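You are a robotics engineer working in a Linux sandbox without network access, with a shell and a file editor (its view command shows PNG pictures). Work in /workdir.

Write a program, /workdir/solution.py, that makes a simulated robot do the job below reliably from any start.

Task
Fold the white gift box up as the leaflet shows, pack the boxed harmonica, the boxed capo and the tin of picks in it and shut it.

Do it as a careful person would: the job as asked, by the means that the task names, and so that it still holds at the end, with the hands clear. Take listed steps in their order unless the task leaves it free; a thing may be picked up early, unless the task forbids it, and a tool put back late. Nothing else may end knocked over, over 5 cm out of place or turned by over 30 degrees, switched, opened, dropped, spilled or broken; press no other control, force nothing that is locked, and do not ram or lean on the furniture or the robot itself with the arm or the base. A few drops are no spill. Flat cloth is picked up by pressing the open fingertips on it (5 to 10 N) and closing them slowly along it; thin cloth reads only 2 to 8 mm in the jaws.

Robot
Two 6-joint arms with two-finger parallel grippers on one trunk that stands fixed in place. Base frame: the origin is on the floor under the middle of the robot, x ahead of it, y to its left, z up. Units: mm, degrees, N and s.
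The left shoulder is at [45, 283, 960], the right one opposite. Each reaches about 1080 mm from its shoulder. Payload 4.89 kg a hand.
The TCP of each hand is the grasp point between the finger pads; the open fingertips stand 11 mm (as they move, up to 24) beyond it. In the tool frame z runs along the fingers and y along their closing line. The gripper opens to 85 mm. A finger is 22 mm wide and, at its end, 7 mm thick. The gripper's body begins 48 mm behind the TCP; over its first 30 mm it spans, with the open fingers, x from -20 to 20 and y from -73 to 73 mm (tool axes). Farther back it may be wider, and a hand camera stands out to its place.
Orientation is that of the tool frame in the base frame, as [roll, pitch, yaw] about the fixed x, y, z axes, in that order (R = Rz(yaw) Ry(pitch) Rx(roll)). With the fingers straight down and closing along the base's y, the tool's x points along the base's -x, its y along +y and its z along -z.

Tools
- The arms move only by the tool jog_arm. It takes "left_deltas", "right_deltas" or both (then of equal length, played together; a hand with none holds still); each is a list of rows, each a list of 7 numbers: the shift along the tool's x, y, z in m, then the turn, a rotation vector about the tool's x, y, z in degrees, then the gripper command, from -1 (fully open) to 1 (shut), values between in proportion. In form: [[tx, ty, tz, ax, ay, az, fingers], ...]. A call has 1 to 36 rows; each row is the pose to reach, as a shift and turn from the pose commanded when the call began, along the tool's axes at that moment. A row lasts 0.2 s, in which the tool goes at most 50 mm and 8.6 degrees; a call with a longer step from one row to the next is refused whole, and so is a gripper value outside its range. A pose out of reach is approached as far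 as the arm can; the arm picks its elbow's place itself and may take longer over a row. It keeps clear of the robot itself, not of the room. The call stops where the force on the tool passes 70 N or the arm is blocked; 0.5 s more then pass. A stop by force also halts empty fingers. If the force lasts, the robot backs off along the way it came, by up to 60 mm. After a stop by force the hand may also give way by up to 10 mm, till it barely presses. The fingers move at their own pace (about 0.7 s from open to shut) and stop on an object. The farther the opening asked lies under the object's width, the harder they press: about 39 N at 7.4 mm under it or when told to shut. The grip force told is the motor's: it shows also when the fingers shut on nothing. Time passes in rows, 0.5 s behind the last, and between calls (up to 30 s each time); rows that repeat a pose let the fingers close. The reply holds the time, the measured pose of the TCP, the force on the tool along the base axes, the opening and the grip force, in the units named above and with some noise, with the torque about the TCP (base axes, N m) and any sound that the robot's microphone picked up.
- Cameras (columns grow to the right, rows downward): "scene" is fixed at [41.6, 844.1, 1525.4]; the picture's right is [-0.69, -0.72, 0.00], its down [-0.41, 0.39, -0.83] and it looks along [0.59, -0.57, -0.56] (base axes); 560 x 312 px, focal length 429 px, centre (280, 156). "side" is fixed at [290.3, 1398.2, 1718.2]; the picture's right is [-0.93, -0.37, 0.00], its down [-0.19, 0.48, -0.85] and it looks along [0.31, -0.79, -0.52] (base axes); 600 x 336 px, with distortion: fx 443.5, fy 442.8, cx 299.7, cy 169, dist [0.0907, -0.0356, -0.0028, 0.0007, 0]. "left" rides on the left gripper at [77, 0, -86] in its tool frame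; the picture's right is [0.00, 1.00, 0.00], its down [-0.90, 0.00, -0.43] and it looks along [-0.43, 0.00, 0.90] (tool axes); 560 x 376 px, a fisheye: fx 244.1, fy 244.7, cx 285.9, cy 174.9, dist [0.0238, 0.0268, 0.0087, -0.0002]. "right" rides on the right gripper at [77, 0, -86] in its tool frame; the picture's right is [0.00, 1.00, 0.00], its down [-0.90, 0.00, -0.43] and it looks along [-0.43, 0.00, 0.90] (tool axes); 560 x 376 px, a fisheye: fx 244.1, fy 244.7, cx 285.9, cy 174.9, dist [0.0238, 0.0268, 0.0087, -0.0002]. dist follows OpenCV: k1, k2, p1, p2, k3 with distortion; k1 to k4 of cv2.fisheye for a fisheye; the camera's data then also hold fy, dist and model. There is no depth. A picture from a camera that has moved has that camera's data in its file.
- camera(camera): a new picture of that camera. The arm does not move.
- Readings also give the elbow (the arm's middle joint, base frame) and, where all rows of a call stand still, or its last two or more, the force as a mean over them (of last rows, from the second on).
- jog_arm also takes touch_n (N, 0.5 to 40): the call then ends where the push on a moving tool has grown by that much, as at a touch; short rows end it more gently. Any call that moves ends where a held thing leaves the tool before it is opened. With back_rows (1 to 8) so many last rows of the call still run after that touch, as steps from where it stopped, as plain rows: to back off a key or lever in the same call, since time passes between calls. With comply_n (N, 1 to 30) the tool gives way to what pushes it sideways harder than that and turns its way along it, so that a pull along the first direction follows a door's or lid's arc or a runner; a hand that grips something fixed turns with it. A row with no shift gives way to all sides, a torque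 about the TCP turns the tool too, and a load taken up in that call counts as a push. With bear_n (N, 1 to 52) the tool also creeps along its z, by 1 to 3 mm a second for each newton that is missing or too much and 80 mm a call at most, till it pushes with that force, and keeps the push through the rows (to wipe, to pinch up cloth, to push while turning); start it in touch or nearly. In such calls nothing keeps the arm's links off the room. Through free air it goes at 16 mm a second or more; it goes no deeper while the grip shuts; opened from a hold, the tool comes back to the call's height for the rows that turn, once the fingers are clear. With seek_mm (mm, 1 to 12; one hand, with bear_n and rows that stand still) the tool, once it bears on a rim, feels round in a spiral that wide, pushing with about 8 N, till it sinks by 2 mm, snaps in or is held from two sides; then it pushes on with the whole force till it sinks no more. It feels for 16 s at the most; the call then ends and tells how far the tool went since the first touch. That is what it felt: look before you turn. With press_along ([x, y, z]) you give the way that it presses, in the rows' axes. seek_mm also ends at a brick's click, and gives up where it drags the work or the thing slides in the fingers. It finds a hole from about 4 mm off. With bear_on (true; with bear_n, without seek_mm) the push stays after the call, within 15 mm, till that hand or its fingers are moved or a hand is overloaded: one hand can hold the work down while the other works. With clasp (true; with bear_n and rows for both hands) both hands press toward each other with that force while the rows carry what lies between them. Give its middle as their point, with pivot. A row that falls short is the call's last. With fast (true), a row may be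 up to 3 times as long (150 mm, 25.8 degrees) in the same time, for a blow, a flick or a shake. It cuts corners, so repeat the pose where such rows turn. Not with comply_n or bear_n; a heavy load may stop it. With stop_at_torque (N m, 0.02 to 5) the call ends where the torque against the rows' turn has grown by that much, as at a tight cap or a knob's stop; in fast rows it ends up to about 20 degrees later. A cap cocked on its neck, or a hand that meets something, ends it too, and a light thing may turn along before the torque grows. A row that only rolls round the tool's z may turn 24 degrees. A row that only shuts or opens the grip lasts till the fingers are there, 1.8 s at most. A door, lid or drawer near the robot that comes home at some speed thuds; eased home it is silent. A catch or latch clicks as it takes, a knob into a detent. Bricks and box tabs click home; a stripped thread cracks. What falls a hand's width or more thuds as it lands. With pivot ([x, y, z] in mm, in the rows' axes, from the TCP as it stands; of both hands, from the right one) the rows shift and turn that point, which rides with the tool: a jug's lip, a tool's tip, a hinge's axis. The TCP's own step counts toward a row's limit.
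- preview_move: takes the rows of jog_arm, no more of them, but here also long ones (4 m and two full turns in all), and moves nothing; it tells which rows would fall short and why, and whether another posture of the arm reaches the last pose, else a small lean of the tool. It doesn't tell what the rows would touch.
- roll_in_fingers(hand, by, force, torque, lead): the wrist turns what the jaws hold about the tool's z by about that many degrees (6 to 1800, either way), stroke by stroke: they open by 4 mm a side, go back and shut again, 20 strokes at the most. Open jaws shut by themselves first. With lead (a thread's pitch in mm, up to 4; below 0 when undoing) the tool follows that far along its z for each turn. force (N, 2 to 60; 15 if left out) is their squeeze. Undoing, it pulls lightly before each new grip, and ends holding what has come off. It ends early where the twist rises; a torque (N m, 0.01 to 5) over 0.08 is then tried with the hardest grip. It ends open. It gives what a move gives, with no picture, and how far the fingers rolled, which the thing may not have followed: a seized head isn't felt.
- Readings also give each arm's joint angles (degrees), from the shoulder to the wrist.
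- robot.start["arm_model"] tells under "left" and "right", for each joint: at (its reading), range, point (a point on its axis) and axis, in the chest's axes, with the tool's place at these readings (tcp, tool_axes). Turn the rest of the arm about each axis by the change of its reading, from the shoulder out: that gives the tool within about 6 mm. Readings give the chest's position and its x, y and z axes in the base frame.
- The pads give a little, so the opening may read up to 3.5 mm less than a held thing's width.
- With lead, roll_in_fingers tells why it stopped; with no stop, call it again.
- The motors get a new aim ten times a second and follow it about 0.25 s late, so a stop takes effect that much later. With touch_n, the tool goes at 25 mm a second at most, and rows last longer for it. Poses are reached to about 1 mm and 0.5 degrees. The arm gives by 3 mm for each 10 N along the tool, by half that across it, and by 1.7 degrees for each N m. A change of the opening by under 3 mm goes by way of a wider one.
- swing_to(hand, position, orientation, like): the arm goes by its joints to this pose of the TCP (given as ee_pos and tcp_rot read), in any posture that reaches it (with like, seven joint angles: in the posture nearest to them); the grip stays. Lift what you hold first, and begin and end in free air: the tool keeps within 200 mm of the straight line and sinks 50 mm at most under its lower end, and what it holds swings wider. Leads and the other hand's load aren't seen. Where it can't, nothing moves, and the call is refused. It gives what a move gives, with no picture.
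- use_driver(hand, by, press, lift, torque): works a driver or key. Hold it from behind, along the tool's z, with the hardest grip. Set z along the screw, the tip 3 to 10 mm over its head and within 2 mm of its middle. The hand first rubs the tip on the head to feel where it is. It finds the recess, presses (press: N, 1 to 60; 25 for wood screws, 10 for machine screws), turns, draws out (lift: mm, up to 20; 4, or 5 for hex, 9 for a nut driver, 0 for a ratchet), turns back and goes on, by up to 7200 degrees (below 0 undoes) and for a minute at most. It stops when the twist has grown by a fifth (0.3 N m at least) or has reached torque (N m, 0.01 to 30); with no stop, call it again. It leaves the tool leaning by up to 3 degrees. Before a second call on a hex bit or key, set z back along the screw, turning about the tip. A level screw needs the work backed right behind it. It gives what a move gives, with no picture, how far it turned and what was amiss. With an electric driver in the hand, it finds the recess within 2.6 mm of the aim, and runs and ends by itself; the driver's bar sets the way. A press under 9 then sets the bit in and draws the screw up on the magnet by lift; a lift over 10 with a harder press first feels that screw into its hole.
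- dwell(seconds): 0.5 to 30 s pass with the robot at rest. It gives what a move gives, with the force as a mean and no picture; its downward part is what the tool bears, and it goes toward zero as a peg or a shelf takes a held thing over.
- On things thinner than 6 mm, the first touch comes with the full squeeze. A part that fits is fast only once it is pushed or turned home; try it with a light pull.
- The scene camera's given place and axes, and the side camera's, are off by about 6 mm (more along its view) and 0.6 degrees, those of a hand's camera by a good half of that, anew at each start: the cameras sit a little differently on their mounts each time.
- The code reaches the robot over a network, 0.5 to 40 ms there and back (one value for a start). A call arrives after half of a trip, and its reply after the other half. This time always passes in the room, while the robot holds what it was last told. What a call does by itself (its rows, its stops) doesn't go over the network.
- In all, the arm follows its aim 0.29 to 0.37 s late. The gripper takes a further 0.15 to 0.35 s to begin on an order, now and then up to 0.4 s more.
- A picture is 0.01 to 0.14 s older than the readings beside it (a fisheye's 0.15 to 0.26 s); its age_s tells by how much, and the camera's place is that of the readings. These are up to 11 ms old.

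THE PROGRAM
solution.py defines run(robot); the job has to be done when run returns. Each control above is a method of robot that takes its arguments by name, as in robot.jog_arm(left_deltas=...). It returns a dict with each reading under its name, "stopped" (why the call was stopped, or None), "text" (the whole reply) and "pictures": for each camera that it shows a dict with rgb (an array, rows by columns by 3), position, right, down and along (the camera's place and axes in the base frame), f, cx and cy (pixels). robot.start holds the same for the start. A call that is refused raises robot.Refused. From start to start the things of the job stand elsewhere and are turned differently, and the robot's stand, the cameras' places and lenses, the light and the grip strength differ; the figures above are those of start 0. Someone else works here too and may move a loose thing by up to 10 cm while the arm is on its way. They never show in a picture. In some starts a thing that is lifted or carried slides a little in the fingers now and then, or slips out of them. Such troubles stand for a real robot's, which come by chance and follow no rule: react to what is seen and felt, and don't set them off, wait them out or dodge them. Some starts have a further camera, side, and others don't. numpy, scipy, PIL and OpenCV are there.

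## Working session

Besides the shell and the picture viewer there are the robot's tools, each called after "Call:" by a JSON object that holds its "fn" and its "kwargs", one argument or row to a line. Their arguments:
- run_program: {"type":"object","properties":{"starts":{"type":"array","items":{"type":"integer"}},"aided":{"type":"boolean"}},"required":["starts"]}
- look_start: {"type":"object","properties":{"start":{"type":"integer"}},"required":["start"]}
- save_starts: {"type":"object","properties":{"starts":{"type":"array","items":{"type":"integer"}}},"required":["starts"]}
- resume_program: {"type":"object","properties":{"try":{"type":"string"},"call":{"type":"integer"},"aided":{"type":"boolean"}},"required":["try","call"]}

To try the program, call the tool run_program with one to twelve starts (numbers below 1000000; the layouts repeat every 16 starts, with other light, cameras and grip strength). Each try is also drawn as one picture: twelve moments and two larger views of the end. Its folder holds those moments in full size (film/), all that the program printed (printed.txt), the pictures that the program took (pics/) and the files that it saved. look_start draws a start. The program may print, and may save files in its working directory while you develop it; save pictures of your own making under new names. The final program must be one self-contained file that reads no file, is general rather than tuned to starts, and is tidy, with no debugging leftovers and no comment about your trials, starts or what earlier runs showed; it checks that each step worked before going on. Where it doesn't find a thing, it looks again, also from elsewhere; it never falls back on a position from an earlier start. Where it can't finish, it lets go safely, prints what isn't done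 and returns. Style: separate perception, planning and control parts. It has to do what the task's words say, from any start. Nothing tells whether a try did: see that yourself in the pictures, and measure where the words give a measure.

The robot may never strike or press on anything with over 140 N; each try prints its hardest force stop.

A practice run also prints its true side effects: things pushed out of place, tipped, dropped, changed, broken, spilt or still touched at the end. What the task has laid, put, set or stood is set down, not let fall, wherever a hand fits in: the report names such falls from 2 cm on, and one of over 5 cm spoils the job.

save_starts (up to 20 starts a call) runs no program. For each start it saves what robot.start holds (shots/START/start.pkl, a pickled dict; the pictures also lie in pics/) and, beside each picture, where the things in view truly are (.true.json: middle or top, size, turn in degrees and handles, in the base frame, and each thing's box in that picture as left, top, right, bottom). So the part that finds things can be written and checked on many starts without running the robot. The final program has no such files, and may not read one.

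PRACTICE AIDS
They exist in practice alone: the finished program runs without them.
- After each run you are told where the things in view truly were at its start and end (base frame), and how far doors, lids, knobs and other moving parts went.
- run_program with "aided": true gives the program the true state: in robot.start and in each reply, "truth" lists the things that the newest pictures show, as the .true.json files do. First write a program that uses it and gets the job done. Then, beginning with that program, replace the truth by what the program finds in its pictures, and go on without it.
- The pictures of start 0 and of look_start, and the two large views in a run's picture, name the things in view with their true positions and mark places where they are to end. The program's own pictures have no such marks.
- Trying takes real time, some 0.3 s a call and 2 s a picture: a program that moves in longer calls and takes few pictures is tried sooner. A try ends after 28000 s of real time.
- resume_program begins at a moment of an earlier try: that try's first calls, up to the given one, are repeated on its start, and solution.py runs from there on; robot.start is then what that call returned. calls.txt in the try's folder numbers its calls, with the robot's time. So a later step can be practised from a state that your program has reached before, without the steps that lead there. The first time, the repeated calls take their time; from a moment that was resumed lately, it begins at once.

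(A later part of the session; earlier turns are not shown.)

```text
truly, parts that move: white gift box left front ear turns from 90 (shut) to 0 (open) degrees: -0 at the start, -34.6 to 157.5 on the way, 89.6 at the end; white gift box left side turns from 90 (shut) to 0 (open) degrees: -0 at the start, -0 to 148.2 on the way, 89.6 at the end; white gift box left lid wing turns from 90 (shut) to 0 (open) degrees: 0 at the start, 0 to 166.9 on the way, 94.4 at the end; white gift box lid flap turns from 90 (shut) to 0 (open) degrees: -0 at the start, -0 to 138.5 on the way, 86.4 at the end; white gift box wall top turns from 90 (shut) to 0 (open) degrees: -0 at the start, -0 to 80.9 on the way, 78.9 at the end; white gift box inner wall turns from 90 (shut) to 0 (open) degrees: -0 at the start, -0 to 121.2 on the way, 100.2 at the end; white gift box front wall turns from 90 (shut) to 0 (open) degrees: -0 at the start, -0.1 to 90.6 on the way, 89.6 at the end; white gift box lid turns from 90 (shut) to 0 (open) degrees: 0 at the start, -0.6 to 93.6 on the way, 93.6 at the end
OK 0:26s 1:65s 2:232s 3:265s 4:327s 5:374s 6:466s 7:509s 8:600s 9:703s

start 6: the program ran to its end; ended at 703 s after 274 calls; force stops 0; side effects: none; picture: runs/048_start6/film.png
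truly, at the start (base frame, mm): white gift box middle [758.0, -11.0, 741.0], turned -9.0 degrees; boxed harmonica middle [866.0, 397.0, 750.0], turned -177.0 degrees; white gift box inside top [758.0, -9.0, 743.0], turned -9.0 degrees; boxed capo middle [812.0, -314.0, 749.0], turned -139.0 degrees; tin of picks middle [770.0, 479.0, 748.0], turned -150.0 degrees; white gift box left front ear middle [635.0, -106.0, 741.0], turned to -0.0 degrees (shut 90.0, open 0.0); white gift box left side middle [651.0, 6.0, 741.0], turned to -0.0 degrees (shut 90.0, open 0.0); white gift box front wall middle [741.0, -123.0, 741.0], turned to -0.0 degrees (shut 90.0, open 0.0); white gift box wall top middle [737.0, -152.0, 741.0], turned to -0.0 degrees (shut 90.0, open 0.0); white gift box inner wall middle [732.0, -181.0, 741.0], turned to -0.0 degrees (shut 90.0, open 0.0); white gift box left back ear middle [668.0, 117.0, 741.0], turned to 0.0 degrees (shut 90.0, open 0.0); white gift box lid flap middle [807.0, 310.0, 741.0], turned to -0.0 degrees (shut 90.0, open 0.0); white gift box left lid wing middle [695.0, 226.0, 741.0], turned to 0.0 degrees (shut 90.0, open 0.0); white gift box back wall middle [775.0, 101.0, 741.0], turned to -0.0 degrees (shut 90.0, open 0.0); white gift box right front ear middle [848.0, -138.0, 741.0], turned to -0.0 degrees (shut 90.0, open 0.0); white gift box lid middle [791.0, 208.0, 741.0], turned to 0.0 degrees (shut 90.0, open 0.0)
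truly, at the end (base frame, mm): white gift box middle [674.0, -55.0, 741.0], turned 0.0 degrees; boxed harmonica middle [645.0, -55.0, 753.0], turned 178.0 degrees; white gift box inside top [674.0, -53.0, 743.0], turned 0.0 degrees; boxed capo middle [698.0, -82.0, 752.0], turned -179.0 degrees; white gift box wall top middle [674.0, -138.0, 795.0], turned to 77.6 degrees (shut 90.0, open 0.0); white gift box front wall middle [674.0, -141.0, 768.0], turned to 89.6 degrees (shut 90.0, open 0.0); white gift box inner wall middle [674.0, -134.0, 770.0], turned to 101.5 degrees (shut 90.0, open 0.0); white gift box right front ear middle [726.0, -138.0, 768.0], turned to 89.6 degrees (shut 90.0, open 0.0); white gift box left front ear middle [622.0, -138.0, 768.0], turned to 89.6 degrees (shut 90.0, open 0.0); white gift box lid flap middle [674.0, -130.0, 766.0], turned to 85.4 degrees (shut 90.0, open 0.0); white gift box lid middle [674.0, -48.0, 791.0], turned to 94.4 degrees (shut 90.0, open 0.0); white gift box right lid wing middle [749.0, -50.0, 771.0], turned to 94.2 degrees (shut 90.0, open 0.0); white gift box left lid wing middle [598.0, -50.0, 771.0], turned to 92.8 degrees (shut 90.0, open 0.0); white gift box right side middle [756.0, -55.0, 768.0], turned to 89.7 degrees (shut 90.0, open 0.0); white gift box left side middle [592.0, -55.0, 768.0], turned to 89.7 degrees (shut 90.0, open 0.0); white gift box back wall middle [674.0, 33.0, 768.0], turned to 87.8 degrees (shut 90.0, open 0.0)
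truly, parts that move: white gift box left front ear turns from 90 (shut) to 0 (open) degrees: -0 at the start, -49.1 to 158.5 on the way, 89.6 at the end; white gift box left side turns from 90 (shut) to 0 (open) degrees: -0 at the start, -0 to 151.9 on the way, 89.7 at the end; white gift box front wall turns from 90 (shut) to 0 (open) degrees: -0 at the start, -0.1 to 90.5 on the way, 89.6 at the end; white gift box wall top turns from 90 (shut) to 0 (open) degrees: -0 at the start, -0 to 80.2 on the way, 77.6 at the end; white gift box inner wall turns from 90 (shut) to 0 (open) degrees: -0 at the start, -0 to 125.1 on the way, 101.5 at the end; white gift box left back ear turns from 90 (shut) to 0 (open) degrees: 0 at the start, -49.1 to 158.7 on the way, 89.5 at the end; white gift box lid flap turns from 90 (shut) to 0 (open) degrees: -0 at the start, -0.1 to 135.6 on the way, 85.4 at the end; white gift box left lid wing turns from 90 (shut) to 0 (open) degrees: 0 at the start, 0 to 164.1 on the way, 92.8 at the end
OK 0:25s 1:64s 2:231s 3:264s 4:329s 5:375s 6:471s 7:513s 8:596s 9:699s

start 7: the program ran to its end; ended at 707 s after 277 calls; force stops 0; side effects: none; picture: runs/048_start7/film.png
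truly, at the start (base frame, mm): white gift box middle [749.0, -28.0, 741.0], turned -1.0 degrees; boxed harmonica middle [735.0, 454.0, 750.0], turned 16.0 degrees; white gift box inside top [749.0, -26.0, 743.0], turned -1.0 degrees; boxed capo middle [690.0, -362.0, 749.0], turned -20.0 degrees; tin of picks middle [602.0, 396.0, 748.0], turned -149.0 degrees; white gift box left front ear middle [639.0, -138.0, 741.0], turned to -0.0 degrees (shut 90.0, open 0.0); white gift box inner wall middle [746.0, -200.0, 741.0], turned to -0.0 degrees (shut 90.0, open 0.0); white gift box wall top middle [746.0, -171.0, 741.0], turned to -0.0 degrees (shut 90.0, open 0.0); white gift box front wall middle [747.0, -141.0, 741.0], turned to -0.0 degrees (shut 90.0, open 0.0); white gift box left side middle [641.0, -26.0, 741.0], turned to -0.0 degrees (shut 90.0, open 0.0); white gift box left lid wing middle [656.0, 199.0, 741.0], turned to 0.0 degrees (shut 90.0, open 0.0); white gift box right front ear middle [855.0, -143.0, 741.0], turned to -0.0 degrees (shut 90.0, open 0.0); white gift box lid flap middle [756.0, 297.0, 741.0], turned to -0.0 degrees (shut 90.0, open 0.0); white gift box left back ear middle [644.0, 87.0, 741.0], turned to 0.0 degrees (shut 90.0, open 0.0); white gift box lid middle [754.0, 193.0, 741.0], turned to 0.0 degrees (shut 90.0, open 0.0); white gift box right side middle [858.0, -30.0, 741.0], turned to -0.0 degrees (shut 90.0, open 0.0)
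truly, at the end (base frame, mm): white gift box middle [674.0, -75.0, 741.0], turned -1.0 degrees; boxed harmonica middle [645.0, -74.0, 753.0], turned -1.0 degrees; white gift box inside top [674.0, -73.0, 743.0], turned -1.0 degrees; boxed capo middle [698.0, -103.0, 752.0], turned -1.0 degrees; tin of picks middle [693.0, -31.0, 751.0], turned 90.0 degrees; white gift box wall top middle [672.0, -158.0, 795.0], turned to 79.0 degrees (shut 90.0, open 0.0); white gift box front wall middle [672.0, -162.0, 768.0], turned to 89.6 degrees (shut 90.0, open 0.0); white gift box inner wall middle [673.0, -154.0, 770.0], turned to 100.1 degrees (shut 90.0, open 0.0); white gift box right front ear middle [725.0, -159.0, 768.0], turned to 89.6 degrees (shut 90.0, open 0.0); white gift box lid flap middle [673.0, -151.0, 766.0], turned to 87.1 degrees (shut 90.0, open 0.0); white gift box left front ear middle [620.0, -158.0, 768.0], turned to 89.6 degrees (shut 90.0, open 0.0); white gift box lid middle [674.0, -69.0, 791.0], turned to 93.0 degrees (shut 90.0, open 0.0); white gift box right lid wing middle [749.0, -73.0, 771.0], turned to 94.0 degrees (shut 90.0, open 0.0); white gift box left lid wing middle [597.0, -71.0, 770.0], turned to 92.1 degrees (shut 90.0, open 0.0); white gift box right side middle [755.0, -76.0, 768.0], turned to 89.5 degrees (shut 90.0, open 0.0); white gift box left side middle [592.0, -74.0, 768.0], turned to 89.5 degrees (shut 90.0, open 0.0)
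truly, parts that move: white gift box left front ear turns from 90 (shut) to 0 (open) degrees: -0 at the start, -31 to 156.5 on the way, 89.6 at the end; white gift box inner wall turns from 90 (shut) to 0 (open) degrees: -0 at the start, -0 to 123.4 on the way, 100.1 at the end; white gift box wall top turns from 90 (shut) to 0 (open) degrees: -0 at the start, -0 to 81.2 on the way, 79 at the end; white gift box front wall turns from 90 (shut) to 0 (open) degrees: -0 at the start, -0.1 to 90.5 on the way, 89.6 at the end; white gift box left side turns from 90 (shut) to 0 (open) degrees: -0 at the start, -0 to 147.4 on the way, 89.5 at the end; white gift box left lid wing turns from 90 (shut) to 0 (open) degrees: 0 at the start, 0 to 162.7 on the way, 92.1 at the end; white gift box right front ear turns from 90 (shut) to 0 (open) degrees: -0 at the start, -27.9 to 156.9 on the way, 89.6 at the end; white gift box lid flap turns from 90 (shut) to 0 (open) degrees: -0 at the start, -0 to 136.7 on the way, 87.1 at the end
OK 0:25s 1:62s 2:230s 3:263s 4:324s 5:369s 6:464s 7:505s 8:600s 9:704s

start 8: the program ran to its end; ended at 748 s after 298 calls; force stops 0; side effects: none; picture: runs/048_start8/film.png
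truly, at the start (base frame, mm): white gift box middle [799.0, -13.0, 741.0], turned 12.0 degrees; boxed harmonica middle [806.0, 431.0, 750.0], turned -96.0 degrees; white gift box inside top [799.0, -11.0, 743.0], turned 12.0 degrees; boxed capo middle [717.0, -306.0, 749.0], turned -84.0 degrees; tin of picks middle [668.0, 430.0, 748.0], turned -38.0 degrees; white gift box lid flap middle [732.0, 305.0, 741.0], turned to -0.0 degrees (shut 90.0, open 0.0); white gift box lid middle [754.0, 204.0, 741.0], turned to 0.0 degrees (shut 90.0, open 0.0); white gift box left lid wing middle [657.0, 187.0, 741.0], turned to 0.0 degrees (shut 90.0, open 0.0); white gift box right lid wing middle [848.0, 227.0, 741.0], turned to 0.0 degrees (shut 90.0, open 0.0); white gift box left front ear middle [716.0, -145.0, 741.0], turned to -0.0 degrees (shut 90.0, open 0.0); white gift box back wall middle [776.0, 98.0, 741.0], turned to -0.0 degrees (shut 90.0, open 0.0); white gift box left back ear middle [670.0, 75.0, 741.0], turned to 0.0 degrees (shut 90.0, open 0.0); white gift box left side middle [693.0, -35.0, 741.0], turned to -0.0 degrees (shut 90.0, open 0.0); white gift box right back ear middle [882.0, 119.0, 741.0], turned to 0.0 degrees (shut 90.0, open 0.0); white gift box front wall middle [822.0, -124.0, 741.0], turned to -0.0 degrees (shut 90.0, open 0.0); white gift box wall top middle [828.0, -153.0, 741.0], turned to -0.0 degrees (shut 90.0, open 0.0)
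truly, at the end (base frame, mm): white gift box middle [724.0, -81.0, 741.0], turned 0.0 degrees; boxed harmonica middle [699.0, -83.0, 753.0], turned 180.0 degrees; white gift box inside top [724.0, -79.0, 743.0], turned 0.0 degrees; boxed capo middle [750.0, -109.0, 752.0], turned -1.0 degrees; tin of picks middle [744.0, -35.0, 751.0], turned 0.0 degrees; white gift box wall top middle [723.0, -165.0, 795.0], turned to 77.2 degrees (shut 90.0, open 0.0); white gift box front wall middle [723.0, -168.0, 768.0], turned to 89.6 degrees (shut 90.0, open 0.0); white gift box inner wall middle [723.0, -161.0, 770.0], turned to 101.8 degrees (shut 90.0, open 0.0); white gift box lid flap middle [723.0, -156.0, 769.0], turned to 86.3 degrees (shut 90.0, open 0.0); white gift box left front ear middle [671.0, -164.0, 768.0], turned to 89.6 degrees (shut 90.0, open 0.0); white gift box right front ear middle [776.0, -165.0, 768.0], turned to 89.6 degrees (shut 90.0, open 0.0); white gift box lid middle [724.0, -74.0, 793.0], turned to 93.5 degrees (shut 90.0, open 0.0); white gift box left lid wing middle [647.0, -76.0, 772.0], turned to 90.8 degrees (shut 90.0, open 0.0); white gift box right lid wing middle [800.0, -78.0, 772.0], turned to 92.9 degrees (shut 90.0, open 0.0); white gift box left side middle [642.0, -80.0, 768.0], turned to 89.6 degrees (shut 90.0, open 0.0); white gift box right side middle [806.0, -82.0, 768.0], turned to 89.6 degrees (shut 90.0, open 0.0)
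truly, parts that move: white gift box lid flap turns from 90 (shut) to 0 (open) degrees: -0 at the start, -0.1 to 133.4 on the way, 86.3 at the end; white gift box lid turns from 90 (shut) to 0 (open) degrees: 0 at the start, -0.7 to 93.6 on the way, 93.5 at the end; white gift box left lid wing turns from 90 (shut) to 0 (open) degrees: 0 at the start, 0 to 160.4 on the way, 90.8 at the end; white gift box right lid wing turns from 90 (shut) to 0 (open) degrees: 0 at the start, 0 to 164.3 on the way, 92.9 at the end; white gift box left front ear turns from 90 (shut) to 0 (open) degrees: -0 at the start, -27.5 to 155.4 on the way, 89.6 at the end; white gift box back wall turns from 90 (shut) to 0 (open) degrees: -0 at the start, -0.2 to 90.5 on the way, 87.7 at the end; white gift box left back ear turns from 90 (shut) to 0 (open) degrees: 0 at the start, -27.5 to 157.9 on the way, 89.5 at the end; white gift box left side turns from 90 (shut) to 0 (open) degrees: -0 at the start, -0 to 146 on the way, 89.6 at the end
OK 0:26s 1:99s 2:267s 3:300s 4:366s 5:414s 6:509s 7:554s 8:641s 9:744s

start 9: the program ran to its end; ended at 714 s after 273 calls; force stops 0; side effects: none; picture: runs/048_start9/film.png
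truly, at the start (base frame, mm): white gift box middle [833.0, -132.0, 741.0], turned 30.0 degrees; boxed harmonica middle [859.0, 341.0, 750.0], turned -8.0 degrees; white gift box inside top [832.0, -130.0, 743.0], turned 30.0 degrees; boxed capo middle [858.0, -412.0, 749.0], turned 130.0 degrees; tin of picks middle [937.0, 338.0, 748.0], turned -2.0 degrees; white gift box lid flap middle [671.0, 150.0, 741.0], turned to -0.0 degrees (shut 90.0, open 0.0); white gift box left back ear middle [683.0, -88.0, 741.0], turned to 0.0 degrees (shut 90.0, open 0.0); white gift box lid middle [723.0, 60.0, 741.0], turned to -0.0 degrees (shut 90.0, open 0.0); white gift box left side middle [739.0, -186.0, 741.0], turned to -0.0 degrees (shut 90.0, open 0.0); white gift box right lid wing middle [805.0, 112.0, 741.0], turned to 0.0 degrees (shut 90.0, open 0.0); white gift box left lid wing middle [636.0, 14.0, 741.0], turned to 0.0 degrees (shut 90.0, open 0.0); white gift box left front ear middle [795.0, -283.0, 741.0], turned to -0.0 degrees (shut 90.0, open 0.0); white gift box back wall middle [776.0, -34.0, 741.0], turned to -0.0 degrees (shut 90.0, open 0.0); white gift box right back ear middle [870.0, 20.0, 741.0], turned to 0.0 degrees (shut 90.0, open 0.0)
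truly, at the end (base frame, mm): white gift box middle [775.0, -73.0, 741.0], turned -1.0 degrees; boxed harmonica middle [747.0, -71.0, 753.0], turned -2.0 degrees; white gift box inside top [775.0, -71.0, 743.0], turned -1.0 degrees; boxed capo middle [799.0, -101.0, 752.0], turned 179.0 degrees; tin of picks middle [795.0, -28.0, 751.0], turned -91.0 degrees; white gift box wall top middle [773.0, -157.0, 795.0], turned to 78.2 degrees (shut 90.0, open 0.0); white gift box left front ear middle [721.0, -156.0, 768.0], turned to 89.6 degrees (shut 90.0, open 0.0); white gift box front wall middle [773.0, -160.0, 768.0], turned to 89.6 degrees (shut 90.0, open 0.0); white gift box lid flap middle [773.0, -148.0, 772.0], turned to 87.4 degrees (shut 90.0, open 0.0); white gift box inner wall middle [773.0, -153.0, 770.0], turned to 100.9 degrees (shut 90.0, open 0.0); white gift box right front ear middle [826.0, -157.0, 768.0], turned to 89.6 degrees (shut 90.0, open 0.0); white gift box lid middle [775.0, -66.0, 794.0], turned to 92.4 degrees (shut 90.0, open 0.0); white gift box left lid wing middle [700.0, -68.0, 774.0], turned to 95.5 degrees (shut 90.0, open 0.0); white gift box left side middle [693.0, -72.0, 768.0], turned to 89.5 degrees (shut 90.0, open 0.0); white gift box right lid wing middle [850.0, -71.0, 774.0], turned to 94.6 degrees (shut 90.0, open 0.0); white gift box right side middle [856.0, -75.0, 768.0], turned to 89.5 degrees (shut 90.0, open 0.0)
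truly, parts that move: white gift box lid flap turns from 90 (shut) to 0 (open) degrees: -0 at the start, -0 to 136.5 on the way, 87.4 at the end; white gift box left back ear turns from 90 (shut) to 0 (open) degrees: 0 at the start, -38 to 154.8 on the way, 89.5 at the end; white gift box lid turns from 90 (shut) to 0 (open) degrees: -0 at the start, -0.7 to 93 on the way, 92.4 at the end; white gift box left side turns from 90 (shut) to 0 (open) degrees: -0 at the start, -0 to 149 on the way, 89.5 at the end; white gift box right lid wing turns from 90 (shut) to 0 (open) degrees: 0 at the start, 0 to 166.6 on the way, 94.6 at the end; white gift box left lid wing turns from 90 (shut) to 0 (open) degrees: 0 at the start, -0.2 to 168.3 on the way, 95.5 at the end; white gift box left front ear turns from 90 (shut) to 0 (open) degrees: -0 at the start, -38.1 to 156.9 on the way, 89.6 at the end; white gift box back wall turns from 90 (shut) to 0 (open) degrees: -0 at the start, -0.2 to 90.5 on the way, 88.6 at the end
OK 0:25s 1:67s 2:235s 3:268s 4:333s 5:380s 6:476s 7:520s 8:606s 9:710s

start 10: the program ran to its end; ended at 543 s after 233 calls; force stops 5, the hardest at 89 N; side effects: none; picture: runs/048_start10/film.png
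truly, at the start (base frame, mm): white gift box middle [753.0, -176.0, 741.0], turned -14.0 degrees; boxed harmonica middle [745.0, 370.0, 750.0], turned 90.0 degrees; white gift box inside top [754.0, -175.0, 743.0], turned -14.0 degrees; boxed capo middle [724.0, -469.0, 749.0], turned -179.0 degrees; tin of picks middle [614.0, 300.0, 748.0], turned 21.0 degrees; white gift box left front ear middle [621.0, -259.0, 741.0], turned to -0.0 degrees (shut 90.0, open 0.0); white gift box inner wall middle [711.0, -343.0, 741.0], turned to -0.0 degrees (shut 90.0, open 0.0); white gift box wall top middle [718.0, -315.0, 741.0], turned to -0.0 degrees (shut 90.0, open 0.0); white gift box front wall middle [725.0, -286.0, 741.0], turned to -0.0 degrees (shut 90.0, open 0.0); white gift box left side middle [649.0, -149.0, 741.0], turned to -0.0 degrees (shut 90.0, open 0.0); white gift box lid flap middle [834.0, 138.0, 741.0], turned to -0.0 degrees (shut 90.0, open 0.0); white gift box left lid wing middle [714.0, 66.0, 741.0], turned to 0.0 degrees (shut 90.0, open 0.0); white gift box lid middle [808.0, 38.0, 741.0], turned to 0.0 degrees (shut 90.0, open 0.0); white gift box right front ear middle [830.0, -312.0, 741.0], turned to -0.0 degrees (shut 90.0, open 0.0); white gift box left back ear middle [676.0, -40.0, 741.0], turned to 0.0 degrees (shut 90.0, open 0.0); yellow t-shirt middle [950.0, 444.0, 775.0], its own corners (two of the hem, then the upper outer ends) [[945.0, 363.0, 742.0], [927.0, 439.0, 741.0], [1048.0, 460.0, 741.0], [877.0, 383.0, 743.0]], the middle of its top edge [1002.0, 536.0, 742.0], 17% lying open
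truly, at the end (base frame, mm): white gift box middle [681.0, -29.0, 741.0], turned -5.0 degrees; boxed harmonica middle [745.0, 370.0, 750.0], turned 90.0 degrees; white gift box inside top [681.0, -27.0, 743.0], turned -5.0 degrees; boxed capo middle [724.0, -469.0, 749.0], turned -179.0 degrees; tin of picks middle [609.0, 312.0, 748.0], turned 39.0 degrees; white gift box inner wall middle [670.0, -147.0, 790.0], turned to 4.5 degrees (shut 90.0, open 0.0); white gift box wall top middle [669.0, -162.0, 765.0], turned to 95.1 degrees (shut 90.0, open 0.0); white gift box lid flap middle [710.0, 294.0, 742.0], turned to 0.0 degrees (shut 90.0, open 0.0); white gift box right front ear middle [730.0, -119.0, 772.0], turned to 85.6 degrees (shut 90.0, open 0.0); white gift box lid middle [701.0, 191.0, 742.0], turned to -0.3 degrees (shut 90.0, open 0.0); white gift box front wall middle [671.0, -140.0, 752.0], turned to 22.6 degrees (shut 90.0, open 0.0); white gift box left front ear middle [617.0, -109.0, 772.0], turned to 86.6 degrees (shut 90.0, open 0.0); white gift box left lid wing middle [604.0, 204.0, 742.0], turned to 0.0 degrees (shut 90.0, open 0.0); white gift box right lid wing middle [798.0, 186.0, 742.0], turned to 0.1 degrees (shut 90.0, open 0.0); white gift box left back ear middle [593.0, 89.0, 766.0], turned to -25.9 degrees (shut 90.0, open 0.0); white gift box right back ear middle [783.0, 74.0, 767.0], turned to -12.9 degrees (shut 90.0, open 0.0)
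truly, parts that move: white gift box left front ear turns from 90 (shut) to 0 (open) degrees: -0 at the start, -49 to 159.1 on the way, 86.6 at the end; white gift box inner wall turns from 90 (shut) to 0 (open) degrees: -0 at the start, -43.6 to 90.9 on the way, 4.5 at the end; white gift box wall top turns from 90 (shut) to 0 (open) degrees: -0 at the start, -0 to 158.2 on the way, 95.1 at the end; white gift box front wall turns from 90 (shut) to 0 (open) degrees: -0 at the start, -0.4 to 90 on the way, 22.6 at the end; white gift box left side turns from 90 (shut) to 0 (open) degrees: -0 at the start, -0 to 151.9 on the way, 81.1 at the end; white gift box lid flap turns from 90 (shut) to 0 (open) degrees: -0 at the start, -0 to -0 on the way, 0 at the end; white gift box left lid wing turns from 90 (shut) to 0 (open) degrees: 0 at the start, 0 to 0 on the way, 0 at the end; white gift box lid turns from 90 (shut) to 0 (open) degrees: 0 at the start, -0.6 to 0 on the way, -0.3 at the end
FAILED after 0:25s 1:65s 2:233s 3:266s | Unfinished('the tabs of the front wall do not catch')

start 11: the program ran to its end; ended at 818 s after 311 calls; force stops 0; side effects: none; picture: runs/048_start11/film.png
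truly, at the start (base frame, mm): white gift box middle [780.0, -125.0, 741.0], turned 13.0 degrees; boxed harmonica middle [863.0, 390.0, 750.0], turned -107.0 degrees; white gift box inside top [780.0, -124.0, 743.0], turned 13.0 degrees; boxed capo middle [783.0, -374.0, 749.0], turned -16.0 degrees; tin of picks middle [667.0, 381.0, 748.0], turned 171.0 degrees; white gift box lid flap middle [704.0, 190.0, 741.0], turned to -0.0 degrees (shut 90.0, open 0.0); white gift box left side middle [675.0, -151.0, 741.0], turned to -0.0 degrees (shut 90.0, open 0.0); white gift box left front ear middle [701.0, -260.0, 741.0], turned to -0.0 degrees (shut 90.0, open 0.0); white gift box left back ear middle [649.0, -41.0, 741.0], turned to 0.0 degrees (shut 90.0, open 0.0); white gift box lid middle [728.0, 90.0, 741.0], turned to 0.0 degrees (shut 90.0, open 0.0); white gift box left lid wing middle [633.0, 70.0, 741.0], turned to 0.0 degrees (shut 90.0, open 0.0); white gift box right lid wing middle [822.0, 116.0, 741.0], turned to 0.0 degrees (shut 90.0, open 0.0); white gift box front wall middle [806.0, -235.0, 741.0], turned to -0.0 degrees (shut 90.0, open 0.0); white gift box wall top middle [813.0, -265.0, 741.0], turned to -0.0 degrees (shut 90.0, open 0.0); white gift box back wall middle [753.0, -15.0, 741.0], turned to -0.0 degrees (shut 90.0, open 0.0); white gift box inner wall middle [820.0, -293.0, 741.0], turned to -0.0 degrees (shut 90.0, open 0.0)
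truly, at the end (base frame, mm): white gift box middle [723.0, -77.0, 741.0], turned 0.0 degrees; boxed harmonica middle [693.0, -77.0, 753.0], turned 176.0 degrees; white gift box inside top [723.0, -76.0, 743.0], turned 0.0 degrees; boxed capo middle [745.0, -106.0, 752.0], turned 0.0 degrees; tin of picks middle [740.0, -31.0, 751.0], turned 90.0 degrees; white gift box wall top middle [722.0, -161.0, 795.0], turned to 79.2 degrees (shut 90.0, open 0.0); white gift box front wall middle [722.0, -164.0, 768.0], turned to 89.6 degrees (shut 90.0, open 0.0); white gift box inner wall middle [722.0, -157.0, 770.0], turned to 99.9 degrees (shut 90.0, open 0.0); white gift box left front ear middle [670.0, -161.0, 768.0], turned to 89.6 degrees (shut 90.0, open 0.0); white gift box lid flap middle [722.0, -153.0, 766.0], turned to 86.5 degrees (shut 90.0, open 0.0); white gift box right front ear middle [775.0, -161.0, 768.0], turned to 89.6 degrees (shut 90.0, open 0.0); white gift box lid middle [723.0, -71.0, 791.0], turned to 93.4 degrees (shut 90.0, open 0.0); white gift box left lid wing middle [647.0, -74.0, 771.0], turned to 93.4 degrees (shut 90.0, open 0.0); white gift box left side middle [641.0, -77.0, 768.0], turned to 89.5 degrees (shut 90.0, open 0.0); white gift box right lid wing middle [799.0, -74.0, 771.0], turned to 91.8 degrees (shut 90.0, open 0.0); white gift box right side middle [804.0, -78.0, 768.0], turned to 89.5 degrees (shut 90.0, open 0.0)
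truly, parts that move: white gift box lid flap turns from 90 (shut) to 0 (open) degrees: -0 at the start, -0 to 136 on the way, 86.5 at the end; white gift box left side turns from 90 (shut) to 0 (open) degrees: -0 at the start, -0 to 151.5 on the way, 89.5 at the end; white gift box left front ear turns from 90 (shut) to 0 (open) degrees: -0 at the start, -47.6 to 151.8 on the way, 89.6 at the end; white gift box left back ear turns from 90 (shut) to 0 (open) degrees: 0 at the start, -47.6 to 156.3 on the way, 89.5 at the end; white gift box lid turns from 90 (shut) to 0 (open) degrees: 0 at the start, -0.7 to 93.4 on the way, 93.4 at the end; white gift box left lid wing turns from 90 (shut) to 0 (open) degrees: 0 at the start, 0 to 165.1 on the way, 93.4 at the end; white gift box right lid wing turns from 90 (shut) to 0 (open) degrees: 0 at the start, 0 to 161.9 on the way, 91.8 at the end; white gift box front wall turns from 90 (shut) to 0 (open) degrees: -0 at the start, -0.1 to 90.6 on the way, 89.6 at the end
OK 0:25s 1:82s 2:325s 3:358s 4:420s 5:467s 6:561s 7:604s 8:710s 9:814s

start 12: the program ran to its end; ended at 756 s after 303 calls; force stops 0; side effects: none; picture: runs/048_start12/film.png
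truly, at the start (base frame, mm): white gift box middle [770.0, -162.0, 741.0], turned 8.0 degrees; boxed harmonica middle [624.0, 323.0, 750.0], turned -177.0 degrees; white gift box inside top [770.0, -160.0, 743.0], turned 8.0 degrees; boxed capo middle [677.0, -499.0, 749.0], turned -8.0 degrees; tin of picks middle [790.0, 259.0, 748.0], turned -103.0 degrees; white gift box lid flap middle [725.0, 160.0, 741.0], turned to -0.0 degrees (shut 90.0, open 0.0); white gift box left front ear middle [678.0, -288.0, 741.0], turned to -0.0 degrees (shut 90.0, open 0.0); white gift box left side middle [663.0, -176.0, 741.0], turned to -0.0 degrees (shut 90.0, open 0.0); white gift box left lid wing middle [642.0, 48.0, 741.0], turned to 0.0 degrees (shut 90.0, open 0.0); white gift box lid middle [739.0, 58.0, 741.0], turned to 0.0 degrees (shut 90.0, open 0.0); white gift box right lid wing middle [836.0, 74.0, 741.0], turned to 0.0 degrees (shut 90.0, open 0.0); white gift box front wall middle [785.0, -274.0, 741.0], turned to -0.0 degrees (shut 90.0, open 0.0); white gift box wall top middle [789.0, -303.0, 741.0], turned to -0.0 degrees (shut 90.0, open 0.0); white gift box left back ear middle [647.0, -65.0, 741.0], turned to 0.0 degrees (shut 90.0, open 0.0); white gift box inner wall middle [793.0, -332.0, 741.0], turned to -0.0 degrees (shut 90.0, open 0.0); yellow t-shirt middle [950.0, 444.0, 775.0], its own corners (two of the hem, then the upper outer ends) [[945.0, 363.0, 742.0], [927.0, 439.0, 741.0], [1048.0, 460.0, 741.0], [877.0, 383.0, 743.0]], the middle of its top edge [1002.0, 536.0, 742.0], 17% lying open
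truly, at the end (base frame, mm): white gift box middle [675.0, -78.0, 741.0], turned 0.0 degrees; white gift box inside top [675.0, -76.0, 743.0], turned 0.0 degrees; boxed capo middle [701.0, -106.0, 752.0], turned 0.0 degrees; white gift box wall top middle [674.0, -161.0, 795.0], turned to 78.7 degrees (shut 90.0, open 0.0); white gift box front wall middle [674.0, -165.0, 768.0], turned to 89.6 degrees (shut 90.0, open 0.0); white gift box inner wall middle [674.0, -158.0, 770.0], turned to 100.4 degrees (shut 90.0, open 0.0); white gift box left front ear middle [622.0, -161.0, 768.0], turned to 89.6 degrees (shut 90.0, open 0.0); white gift box right front ear middle [727.0, -161.0, 768.0], turned to 89.6 degrees (shut 90.0, open 0.0); white gift box lid flap middle [674.0, -153.0, 766.0], turned to 86.0 degrees (shut 90.0, open 0.0); white gift box lid middle [675.0, -71.0, 791.0], turned to 93.9 degrees (shut 90.0, open 0.0); white gift box left lid wing middle [599.0, -73.0, 771.0], turned to 93.2 degrees (shut 90.0, open 0.0); white gift box left side middle [593.0, -77.0, 768.0], turned to 89.6 degrees (shut 90.0, open 0.0); white gift box right side middle [757.0, -78.0, 768.0], turned to 89.6 degrees (shut 90.0, open 0.0); white gift box back wall middle [675.0, 10.0, 768.0], turned to 88.3 degrees (shut 90.0, open 0.0); white gift box right back ear middle [728.0, 5.0, 768.0], turned to 89.5 degrees (shut 90.0, open 0.0); white gift box left back ear middle [623.0, 6.0, 768.0], turned to 89.5 degrees (shut 90.0, open 0.0)
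truly, parts that move: white gift box lid flap turns from 90 (shut) to 0 (open) degrees: -0 at the start, -0 to 136.6 on the way, 86 at the end; white gift box left front ear turns from 90 (shut) to 0 (open) degrees: -0 at the start, -42.4 to 159.1 on the way, 89.6 at the end; white gift box left side turns from 90 (shut) to 0 (open) degrees: -0 at the start, -0 to 150.1 on the way, 89.6 at the end; white gift box left lid wing turns from 90 (shut) to 0 (open) degrees: 0 at the start, 0 to 165.1 on the way, 93.2 at the end; white gift box lid turns from 90 (shut) to 0 (open) degrees: 0 at the start, -0.7 to 93.9 on the way, 93.9 at the end; white gift box right lid wing turns from 90 (shut) to 0 (open) degrees: 0 at the start, 0 to 165.4 on the way, 93.4 at the end; white gift box front wall turns from 90 (shut) to 0 (open) degrees: -0 at the start, -0.1 to 90.5 on the way, 89.6 at the end; white gift box wall top turns from 90 (shut) to 0 (open) degrees: -0 at the start, -0 to 80.7 on the way, 78.7 at the end
OK 0:25s 1:105s 2:273s 3:306s 4:374s 5:421s 6:516s 7:560s 8:648s 9:753s

start 13: the program ran to its end; ended at 742 s after 276 calls; force stops 0; side effects: none; picture: runs/048_start13/film.png
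truly, at the start (base frame, mm): white gift box middle [717.0, -162.0, 741.0], turned -29.0 degrees; boxed harmonica middle [722.0, 424.0, 750.0], turned -171.0 degrees; white gift box inside top [717.0, -161.0, 743.0], turned -29.0 degrees; boxed capo middle [640.0, -417.0, 749.0], turned 122.0 degrees; tin of picks middle [854.0, 262.0, 748.0], turned -85.0 degrees; white gift box inner wall middle [634.0, -314.0, 741.0], turned to -0.0 degrees (shut 90.0, open 0.0); white gift box wall top middle [648.0, -288.0, 741.0], turned to -0.0 degrees (shut 90.0, open 0.0); white gift box front wall middle [662.0, -262.0, 741.0], turned to -0.0 degrees (shut 90.0, open 0.0); white gift box left lid wing middle [739.0, 82.0, 741.0], turned to 0.0 degrees (shut 90.0, open 0.0); white gift box right front ear middle [757.0, -313.0, 741.0], turned to -0.0 degrees (shut 90.0, open 0.0); white gift box left front ear middle [568.0, -209.0, 741.0], turned to -0.0 degrees (shut 90.0, open 0.0); white gift box left back ear middle [676.0, -12.0, 741.0], turned to 0.0 degrees (shut 90.0, open 0.0); white gift box right side middle [811.0, -214.0, 741.0], turned to -0.0 degrees (shut 90.0, open 0.0); white gift box lid middle [823.0, 32.0, 741.0], turned to 0.0 degrees (shut 90.0, open 0.0); white gift box lid flap middle [872.0, 123.0, 741.0], turned to -0.0 degrees (shut 90.0, open 0.0); white gift box left side middle [622.0, -110.0, 741.0], turned to -0.0 degrees (shut 90.0, open 0.0)
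truly, at the end (base frame, mm): white gift box middle [676.0, -125.0, 741.0], turned 0.0 degrees; boxed harmonica middle [647.0, -122.0, 753.0], turned 179.0 degrees; white gift box inside top [676.0, -124.0, 743.0], turned 0.0 degrees; boxed capo middle [701.0, -153.0, 752.0], turned 180.0 degrees; tin of picks middle [698.0, -80.0, 751.0], turned -180.0 degrees; white gift box wall top middle [676.0, -209.0, 795.0], turned to 78.1 degrees (shut 90.0, open 0.0); white gift box inner wall middle [676.0, -205.0, 770.0], turned to 101.0 degrees (shut 90.0, open 0.0); white gift box front wall middle [676.0, -212.0, 768.0], turned to 89.6 degrees (shut 90.0, open 0.0); white gift box lid flap middle [676.0, -201.0, 767.0], turned to 85.6 degrees (shut 90.0, open 0.0); white gift box right front ear middle [728.0, -209.0, 768.0], turned to 89.6 degrees (shut 90.0, open 0.0); white gift box left front ear middle [623.0, -209.0, 768.0], turned to 89.6 degrees (shut 90.0, open 0.0); white gift box lid middle [676.0, -118.0, 792.0], turned to 94.3 degrees (shut 90.0, open 0.0); white gift box right lid wing middle [752.0, -121.0, 771.0], turned to 94.4 degrees (shut 90.0, open 0.0); white gift box left lid wing middle [600.0, -121.0, 771.0], turned to 92.3 degrees (shut 90.0, open 0.0); white gift box right side middle [758.0, -126.0, 768.0], turned to 89.6 degrees (shut 90.0, open 0.0); white gift box left side middle [594.0, -125.0, 768.0], turned to 89.6 degrees (shut 90.0, open 0.0)
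truly, parts that move: white gift box inner wall turns from 90 (shut) to 0 (open) degrees: -0 at the start, -0 to 125 on the way, 101 at the end; white gift box wall top turns from 90 (shut) to 0 (open) degrees: -0 at the start, -0 to 80.9 on the way, 78.1 at the end; white gift box front wall turns from 90 (shut) to 0 (open) degrees: -0 at the start, -0.1 to 90.5 on the way, 89.6 at the end; white gift box left lid wing turns from 90 (shut) to 0 (open) degrees: 0 at the start, 0 to 163.4 on the way, 92.3 at the end; white gift box right front ear turns from 90 (shut) to 0 (open) degrees: -0 at the start, -27.9 to 156.3 on the way, 89.6 at the end; white gift box left front ear turns from 90 (shut) to 0 (open) degrees: -0 at the start, -31.4 to 158.1 on the way, 89.6 at the end; white gift box left back ear turns from 90 (shut) to 0 (open) degrees: 0 at the start, -31.4 to 155.9 on the way, 89.8 at the end; white gift box right side turns from 90 (shut) to 0 (open) degrees: -0 at the start, -0 to 146.6 on the way, 89.6 at the end
OK 0:26s 1:67s 2:237s 3:271s 4:352s 5:401s 6:501s 7:544s 8:633s 9:738s

start 14: the program ran to its end; ended at 760 s after 305 calls; force stops 0; side effects: none; picture: runs/048_start14/film.png
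truly, at the start (base frame, mm): white gift box middle [800.0, -102.0, 741.0], turned 16.0 degrees; boxed harmonica middle [987.0, 381.0, 750.0], turned 101.0 degrees; white gift box inside top [799.0, -100.0, 743.0], turned 16.0 degrees; boxed capo middle [697.0, -381.0, 749.0], turned -71.0 degrees; tin of picks middle [855.0, 390.0, 748.0], turned 78.0 degrees; white gift box left front ear middle [727.0, -240.0, 741.0], turned to -0.0 degrees (shut 90.0, open 0.0); white gift box lid flap middle [711.0, 210.0, 741.0], turned to -0.0 degrees (shut 90.0, open 0.0); white gift box left side middle [696.0, -132.0, 741.0], turned to -0.0 degrees (shut 90.0, open 0.0); white gift box inner wall middle [847.0, -268.0, 741.0], turned to -0.0 degrees (shut 90.0, open 0.0); white gift box wall top middle [839.0, -240.0, 741.0], turned to -0.0 degrees (shut 90.0, open 0.0); white gift box front wall middle [831.0, -211.0, 741.0], turned to -0.0 degrees (shut 90.0, open 0.0); white gift box left lid wing middle [645.0, 88.0, 741.0], turned to 0.0 degrees (shut 90.0, open 0.0); white gift box lid middle [739.0, 111.0, 741.0], turned to 0.0 degrees (shut 90.0, open 0.0); white gift box right lid wing middle [832.0, 141.0, 741.0], turned to 0.0 degrees (shut 90.0, open 0.0); white gift box left back ear middle [665.0, -23.0, 741.0], turned to 0.0 degrees (shut 90.0, open 0.0); white gift box right front ear middle [934.0, -181.0, 741.0], turned to -0.0 degrees (shut 90.0, open 0.0)
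truly, at the end (base frame, mm): white gift box middle [727.0, -78.0, 741.0], turned 0.0 degrees; boxed harmonica middle [699.0, -77.0, 753.0], turned -1.0 degrees; white gift box inside top [727.0, -76.0, 743.0], turned 0.0 degrees; boxed capo middle [752.0, -104.0, 752.0], turned 0.0 degrees; tin of picks middle [745.0, -32.0, 751.0], turned 90.0 degrees; white gift box wall top middle [727.0, -161.0, 795.0], turned to 79.6 degrees (shut 90.0, open 0.0); white gift box front wall middle [727.0, -165.0, 768.0], turned to 89.6 degrees (shut 90.0, open 0.0); white gift box inner wall middle [727.0, -158.0, 770.0], turned to 99.5 degrees (shut 90.0, open 0.0); white gift box left front ear middle [674.0, -161.0, 768.0], turned to 89.6 degrees (shut 90.0, open 0.0); white gift box lid flap middle [727.0, -154.0, 766.0], turned to 86.8 degrees (shut 90.0, open 0.0); white gift box right front ear middle [779.0, -161.0, 768.0], turned to 89.6 degrees (shut 90.0, open 0.0); white gift box lid middle [727.0, -72.0, 791.0], turned to 93.3 degrees (shut 90.0, open 0.0); white gift box left lid wing middle [651.0, -74.0, 771.0], turned to 94.2 degrees (shut 90.0, open 0.0); white gift box left side middle [645.0, -78.0, 768.0], turned to 89.5 degrees (shut 90.0, open 0.0); white gift box right lid wing middle [802.0, -75.0, 770.0], turned to 93.9 degrees (shut 90.0, open 0.0); white gift box right side middle [809.0, -78.0, 768.0], turned to 89.5 degrees (shut 90.0, open 0.0)
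truly, parts that move: white gift box left front ear turns from 90 (shut) to 0 (open) degrees: -0 at the start, -27.9 to 157.4 on the way, 89.6 at the end; white gift box lid flap turns from 90 (shut) to 0 (open) degrees: -0 at the start, -0 to 136 on the way, 86.8 at the end; white gift box left side turns from 90 (shut) to 0 (open) degrees: -0 at the start, -0 to 146.6 on the way, 89.5 at the end; white gift box inner wall turns from 90 (shut) to 0 (open) degrees: -0 at the start, -0 to 125 on the way, 99.5 at the end; white gift box wall top turns from 90 (shut) to 0 (open) degrees: -0 at the start, -0 to 81.6 on the way, 79.6 at the end; white gift box front wall turns from 90 (shut) to 0 (open) degrees: -0 at the start, -0.1 to 90.5 on the way, 89.6 at the end; white gift box left lid wing turns from 90 (shut) to 0 (open) degrees: 0 at the start, 0 to 166.3 on the way, 94.2 at the end; white gift box lid turns from 90 (shut) to 0 (open) degrees: 0 at the start, -0.6 to 93.3 on the way, 93.3 at the end
OK 0:25s 1:74s 2:242s 3:275s 4:340s 5:387s 6:484s 7:527s 8:654s 9:757s
```

```bash
cd /workdir; python3 dev/sum.py 048
```

```text
048_start2 OK 728s looks 0:1 1:4 2:2 3:2 4:1 5:2 6:3 7:1 8:4 9:1
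      6:#162 fw=90/0
048_start3 OK 760s looks 0:1 1:4 2:2 3:2 4:1 5:2 6:3 7:1 8:5 9:1
      6:#158 fw=90/0
048_start4 OK 707s looks 0:1 1:3 2:2 3:2 4:1 5:2 6:3 7:1 8:4 9:1
      6:#140 fw=90/0
048_start6 OK 703s looks 0:1 1:3 2:2 3:2 4:1 5:2 6:3 7:1 8:4 9:1
      6:#141 fw=90/0; 7:#192 f=73/64; 8:#196 f=73/64; 8:#211 f=73/64; 8:#227 f=73/64
048_start7 OK 707s looks 0:1 1:3 2:2 3:2 4:1 5:2 6:3 7:1 8:4 9:1
      6:#141 fw=90/0; 7:#191 f=74/64; 8:#195 f=74/64; 8:#210 f=74/64; 8:#230 f=74/64; 8:#244 f=74/64
048_start8 OK 748s looks 0:1 1:5 2:2 3:2 4:1 5:2 6:3 7:1 8:4 9:1
      6:#166 fw=90/0
048_start9 OK 714s looks 0:1 1:3 2:2 3:2 4:1 5:2 6:3 7:1 8:4 9:1
      6:#139 fw=90/0; 7:#189 f=73/64; 8:#193 f=73/64
048_start10 FAILED after 0:25s 1:65s 2:233s 3:266s | Unfinished('the tabs of the front wall do not catch') looks 0:1 1:3 2:2 3:2 4:7
      4:#126  stopped in row 2 (right hand): the force on the tool passed its limit; 4:#127  stopped in row 2 (right hand): the force on the tool passed its limit; 4:#128  stopped in row 3 (right hand): the force on the tool passed its limit; 4:#129  stopped in row 3 (right hand): the force on the tool passed its limit; 4:#130  stopped in row 3 (right hand): the force on the tool passed its limit; 4:#174 err -6.1 -80.7 4.9
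048_start11 OK 818s looks 0:1 1:4 2:3 3:2 4:1 5:2 6:3 7:1 8:5 9:1
      6:#163 fw=90/0; 7:#212 f=74/64; 8:#216 f=74/64; 8:#231 f=73/64
048_start12 OK 756s looks 0:1 1:4 2:2 3:2 4:1 5:2 6:3 7:1 8:4 9:1
      6:#170 fw=90/0; 7:#219 f=74/65
048_start13 OK 742s looks 0:1 1:3 2:2 3:2 4:1 5:2 6:3 7:1 8:4 9:1
      6:#145 fw=90/0; 7:#195 f=74/65; 8:#199 f=74/65
048_start14 OK 760s looks 0:1 1:4 2:2 3:2 4:1 5:2 6:3 7:1 8:5 9:1
      6:#146 fw=90/0
```

```bash
cd /workdir
cp -r dev/parts dev/old/parts_048; awk '/== 4/,0' runs/048_start10/log.txt | sed -E 's/stopped in row [0-9]+ \((left|right) hand\)://; s/  +/ /g' | cut -c1-130 | head -62; grep LOOK runs/048_start10/log.txt | sed -n '5,20p' | cut -c1-170
```

```text
== 4 the front wall
 #74 268.4 r [ 0.7 -209.8 12.6] F[ 0.4 0.1 -0.1] w0
 #75 270.0 r [ -0. -210.6 -0.1] F[1.6 0. 1.3] w0 TOUCH
 #76 271.4 r [ -0.1 -207.8 -0.3] F[ -1.1 -13.3 3. ] w0
 #77 272.8 r [ -0.2 -207.6 1.5] F[ 0.9 -11.5 0.2] w0
 #78 274.3 r [ -0.2 -207.4 6. ] F[ -0.2 -12.9 0.2] w0
 #79 275.7 r [ 0. -206.5 11.5] F[ -1.4 -13.6 1.1] w0
 #80 277.1 r [ -0. -204.4 17.5] F[ -0.5 -14.1 1.9] w0
 #81 278.5 r [ 0. -202.2 23.4] F[ -1.5 -13.3 3.6] w0
 #82 279.9 r [ -0.1 -198.9 29.7] F[ -0.5 -10.9 3.2] w0
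 #83 281.4 r [ -0.1 -194.7 35.6] F[ 0.4 -11.9 6.1] w0
 #84 282.8 r [ -0.3 -187.9 39.3] F[ 0.3 -6. 3.1] w0
 #85 283.8 r [ -1.2 -214.2 10.6] F[-0.2 -0. 0.2] w0
 #86 287.0 r [ -0.1 -212.8 0.2] F[-0.2 -0.2 0. ] w0
 #87 289.2 r [ 0. -125.3 72. ] F[ 1.1 -2.3 1.5] w0
 #88 290.7 r [ 0. -147. 69.1] F[ 0.1 -2.2 1.2] w44
 #89 292.9 r [ 0.1 -76.6 62.9] F[ 0. -0.3 2.6] w44
 #90 294.7 r [ -1.1 -67.6 35. ] F[0.2 0.2 3.4] w44
 #91 296.3 r [ -1.6 -68.5 30.5] F[-0. 0.4 2.7] w38
 #92 297.4 r [ -1.5 -71. 25.8] F[ 1. -1.5 0.6] w32 the held thing left the tool
 #93 298.8 r [ 0.7 -70.9 24. ] F[ 1. -1.4 1.4] w32
 #94 300.9 r [ 0.5 -76.1 21.3] F[ 0.4 -5.2 4.4] w22
 #95 302.9 r [ 0.4 -77.1 21. ] F[-1.5 2.9 10.4] w20
 #96 304.7 r [ 0.5 -77.9 21.2] F[-1.4 3.7 11.8] w19
 #97 306.5 r [ 0.6 -78.1 21.2] F[-0.7 4.8 11.5] w18
 #98 307.7 r [ 0.6 -78.3 21.3] F[-0.1 4.3 12. ] w18
 #99 308.9 r [ 0.6 -78.4 21.3] F[-0.2 4.1 11.8] w18
 #100 310.1 r [ 0.5 -78.3 21.5] F[-1. 4.9 14.2] w18
 #101 311.4 r [ 0.5 -78.4 21.5] F[-1.1 4.6 13.9] w18
 #102 312.6 r [ 0.5 -78.5 21.5] F[-1.1 4.6 13.8] w17
 #103 313.8 r [ 0.5 -78.6 21.5] F[-1.3 4.3 14.1] w17
 #104 315.0 r [ 0.6 -78.6 21.5] F[-1.2 4.2 14. ] w17
 #105 316.2 r [ 0.6 -78.8 21.5] F[-1.2 3.8 14. ] w17
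 #106 317.5 r [ 0.6 -78.9 21.5] F[-1. 3.8 14.2] w17
 #107 319.6 r [ 0.8 -79.6 21.4] F[-2. 2.9 14.4] w16
 #108 322.0 r [ 1.1 -80.1 21.5] F[-0.1 1.2 0.9] w30
 #109 323.1 r [ 0.2 -78.4 82.5] F[-0.2 0.2 0.5] w30
 #110 326.5 r [ -0.9 -80.2 160.2] F[-0.2 -0.2 -0.1] w85
LOOK #111 (670.9 -110.7 -0.1) err(-0.1 -1.7 -0.1) 207/0.71 fbe=-17/-13 ffe=83/85 fs=87/88 fw=49/50 iw=48/53 nbe=-17/-26 nfe=85/87 
 #112 328.1 l [ 0.8 30.4 30.9] F[-0.2 -0.9 0.2] w0
 #113 330.8 r [ -1.4 -160.3 160.4] F[-0.1 -0.3 -0.1] w85
 #114 332.8 l [-0.7 28.3 28.9] F[-0.4 -0. -0.2] w0
 #115 334.9 l [ 1. 28.7 8.8] F[-0. 0.7 0.2] w0 TOUCH
 #116 338.9 l [ 1. 28.7 8.1] F[-9.1 3.7 39.6] w0
 #117 343.2 r [ -0.7 -105.5 82.9] F[-0.1 0.4 -0.4] w44
 #118 346.5 r [ 1.6 -75.3 48.1] F[ -6.6 -17.1 39.4] w49
 #119 348.8 r [ 1.2 -71.4 50. ] F[ -2.4 -14. 29.2] w46
 #120 351.0 r [ 1.4 -72.6 49.9] F[ -6.2 -12.8 40.6] w43
 #121 353.0 r [ 1.6 -74. 49.8] F[ -7.7 -13.7 47.5] w40
 #122 355.4 r [ 1.9 -75.2 49.6] F[ -6.6 -13.5 52.4] w38
 #123 357.6 r [ 2.1 -77. 49.5] F[ -7.8 -13.7 56.6] w35
 #124 359.9 r [ 2.2 -78.6 49.3] F[ -9.1 -13.2 60.9] w32
 #125 361.9 r [ 2.2 -80.2 49. ] F[-10.3 -15.7 63.3] w30
 #126 363.1 r [ 4.9 -83.6 51.7] F[-2.1 -2.1 12.2] w22 the force on the tool passed its limit at 71 N (the readings are from after 
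 #127 364.1 r [ 6.8 -82.1 52.4] F[-2.2 -1.1 13.6] w17 the force on the tool passed its limit at 84 N (the readings are from after 
 #128 365.1 r [ 9.3 -86.1 52.5] F[ -5.8 -13.6 72.2] w9 the force on the tool passed its limit at 87 N (the readings are from after
 #129 366.4 r [ 11.6 -88.8 52. ] F[ 0.7 -4.3 11. ] w0 the force on the tool passed its limit at 84 N (the readings are from after 
 #130 367.5 r [ 13.3 -87.5 50. ] F[-0.2 -1.9 8.8] w16 the force on the tool passed its limit at 89 N (the readings are from after 
 #131 370.5 r [ -1. -82.6 25. ] F[ 0.3 -0.9 2.7] w14
 #132 371.5 r [ -0.8 -82.4 18.3] F[ 0.3 -0.2 5.1] w14
 #133 372.8 r [ -1.5 -82.6 17.8] F[ 0.5 -0.3 5.4] w8
 #134 374.2 r [ -1.6 -81.7 16. ] F[-1.5 0.8 10.2] w8
LOOK #73 (670.3 -110.2 -0.1) err(0.3 -0.2 -0.1) 339/0.87 fbe=-17/-13 ffe=83/82 fs=88/85 nbe=-17/-26 nfe=85/85 ns=91/88
LOOK #111 (670.9 -110.7 -0.1) err(-0.1 -1.7 -0.1) 207/0.71 fbe=-17/-13 ffe=83/85 fs=87/88 fw=49/50 iw=48/53 nbe=-17/-26 nfe=85/87 ns=93/90 wt=58/54
LOOK #174 (670.9 -110.7 -0.1) err(-6.1 -80.7 4.9) 84/0.23 45/0.12 60/0.26 fbe=-17/-13 ffe=83/82 fs=87/86 fw=52/22 iw=49/5 nbe=-17/-26 nfe=85/85 ns=93/90 wt=59/95
LOOK #176 (670.9 -110.7 -0.1) err(-6.1 -80.7 4.9) 53/0.15 112/0.31 89/0.30 fbe=-17/-13 ffe=83/82 fs=87/86 fw=52/22 iw=49/5 nbe=-17/-26 nfe=85/85 ns=93/90 wt=59/95
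LOOK #178 (677.4 -35.5 -4.6) err(0.4 -5.5 0.4) 106/0.25 86/0.22 258/0.78 fbe=-17/-13 ffe=83/82 fs=86/86 fw=25/22 iw=48/5 nbe=-17/-26 nfe=85/85 ns=92/90 wt=58/95
LOOK #204 (680.2 -28.6 -4.8) err(0.2 0.4 0.2) 235/0.73 fbe=-17/-13 ffe=84/86 fs=84/81 fw=24/23 iw=48/5 nbe=-17/-26 nfe=88/87 ns=92/81 wt=58/95
LOOK #217 (679.5 -28.8 -5.0) err(-0.5 0.2 0.0) 269/0.78 fbe=-17/-13 ffe=86/86 fs=83/81 fw=24/23 iw=47/5 nbe=-17/-26 nfe=88/87 ns=91/81 wt=57/95
LOOK #230 (681.3 -29.1 -5.2) err(0.3 -0.1 -0.2) 274/0.78 fbe=-17/-13 ffe=86/86 fs=83/81 fw=25/23 iw=46/5 nbe=-17/-26 nfe=88/87 ns=91/81 wt=56/95
```

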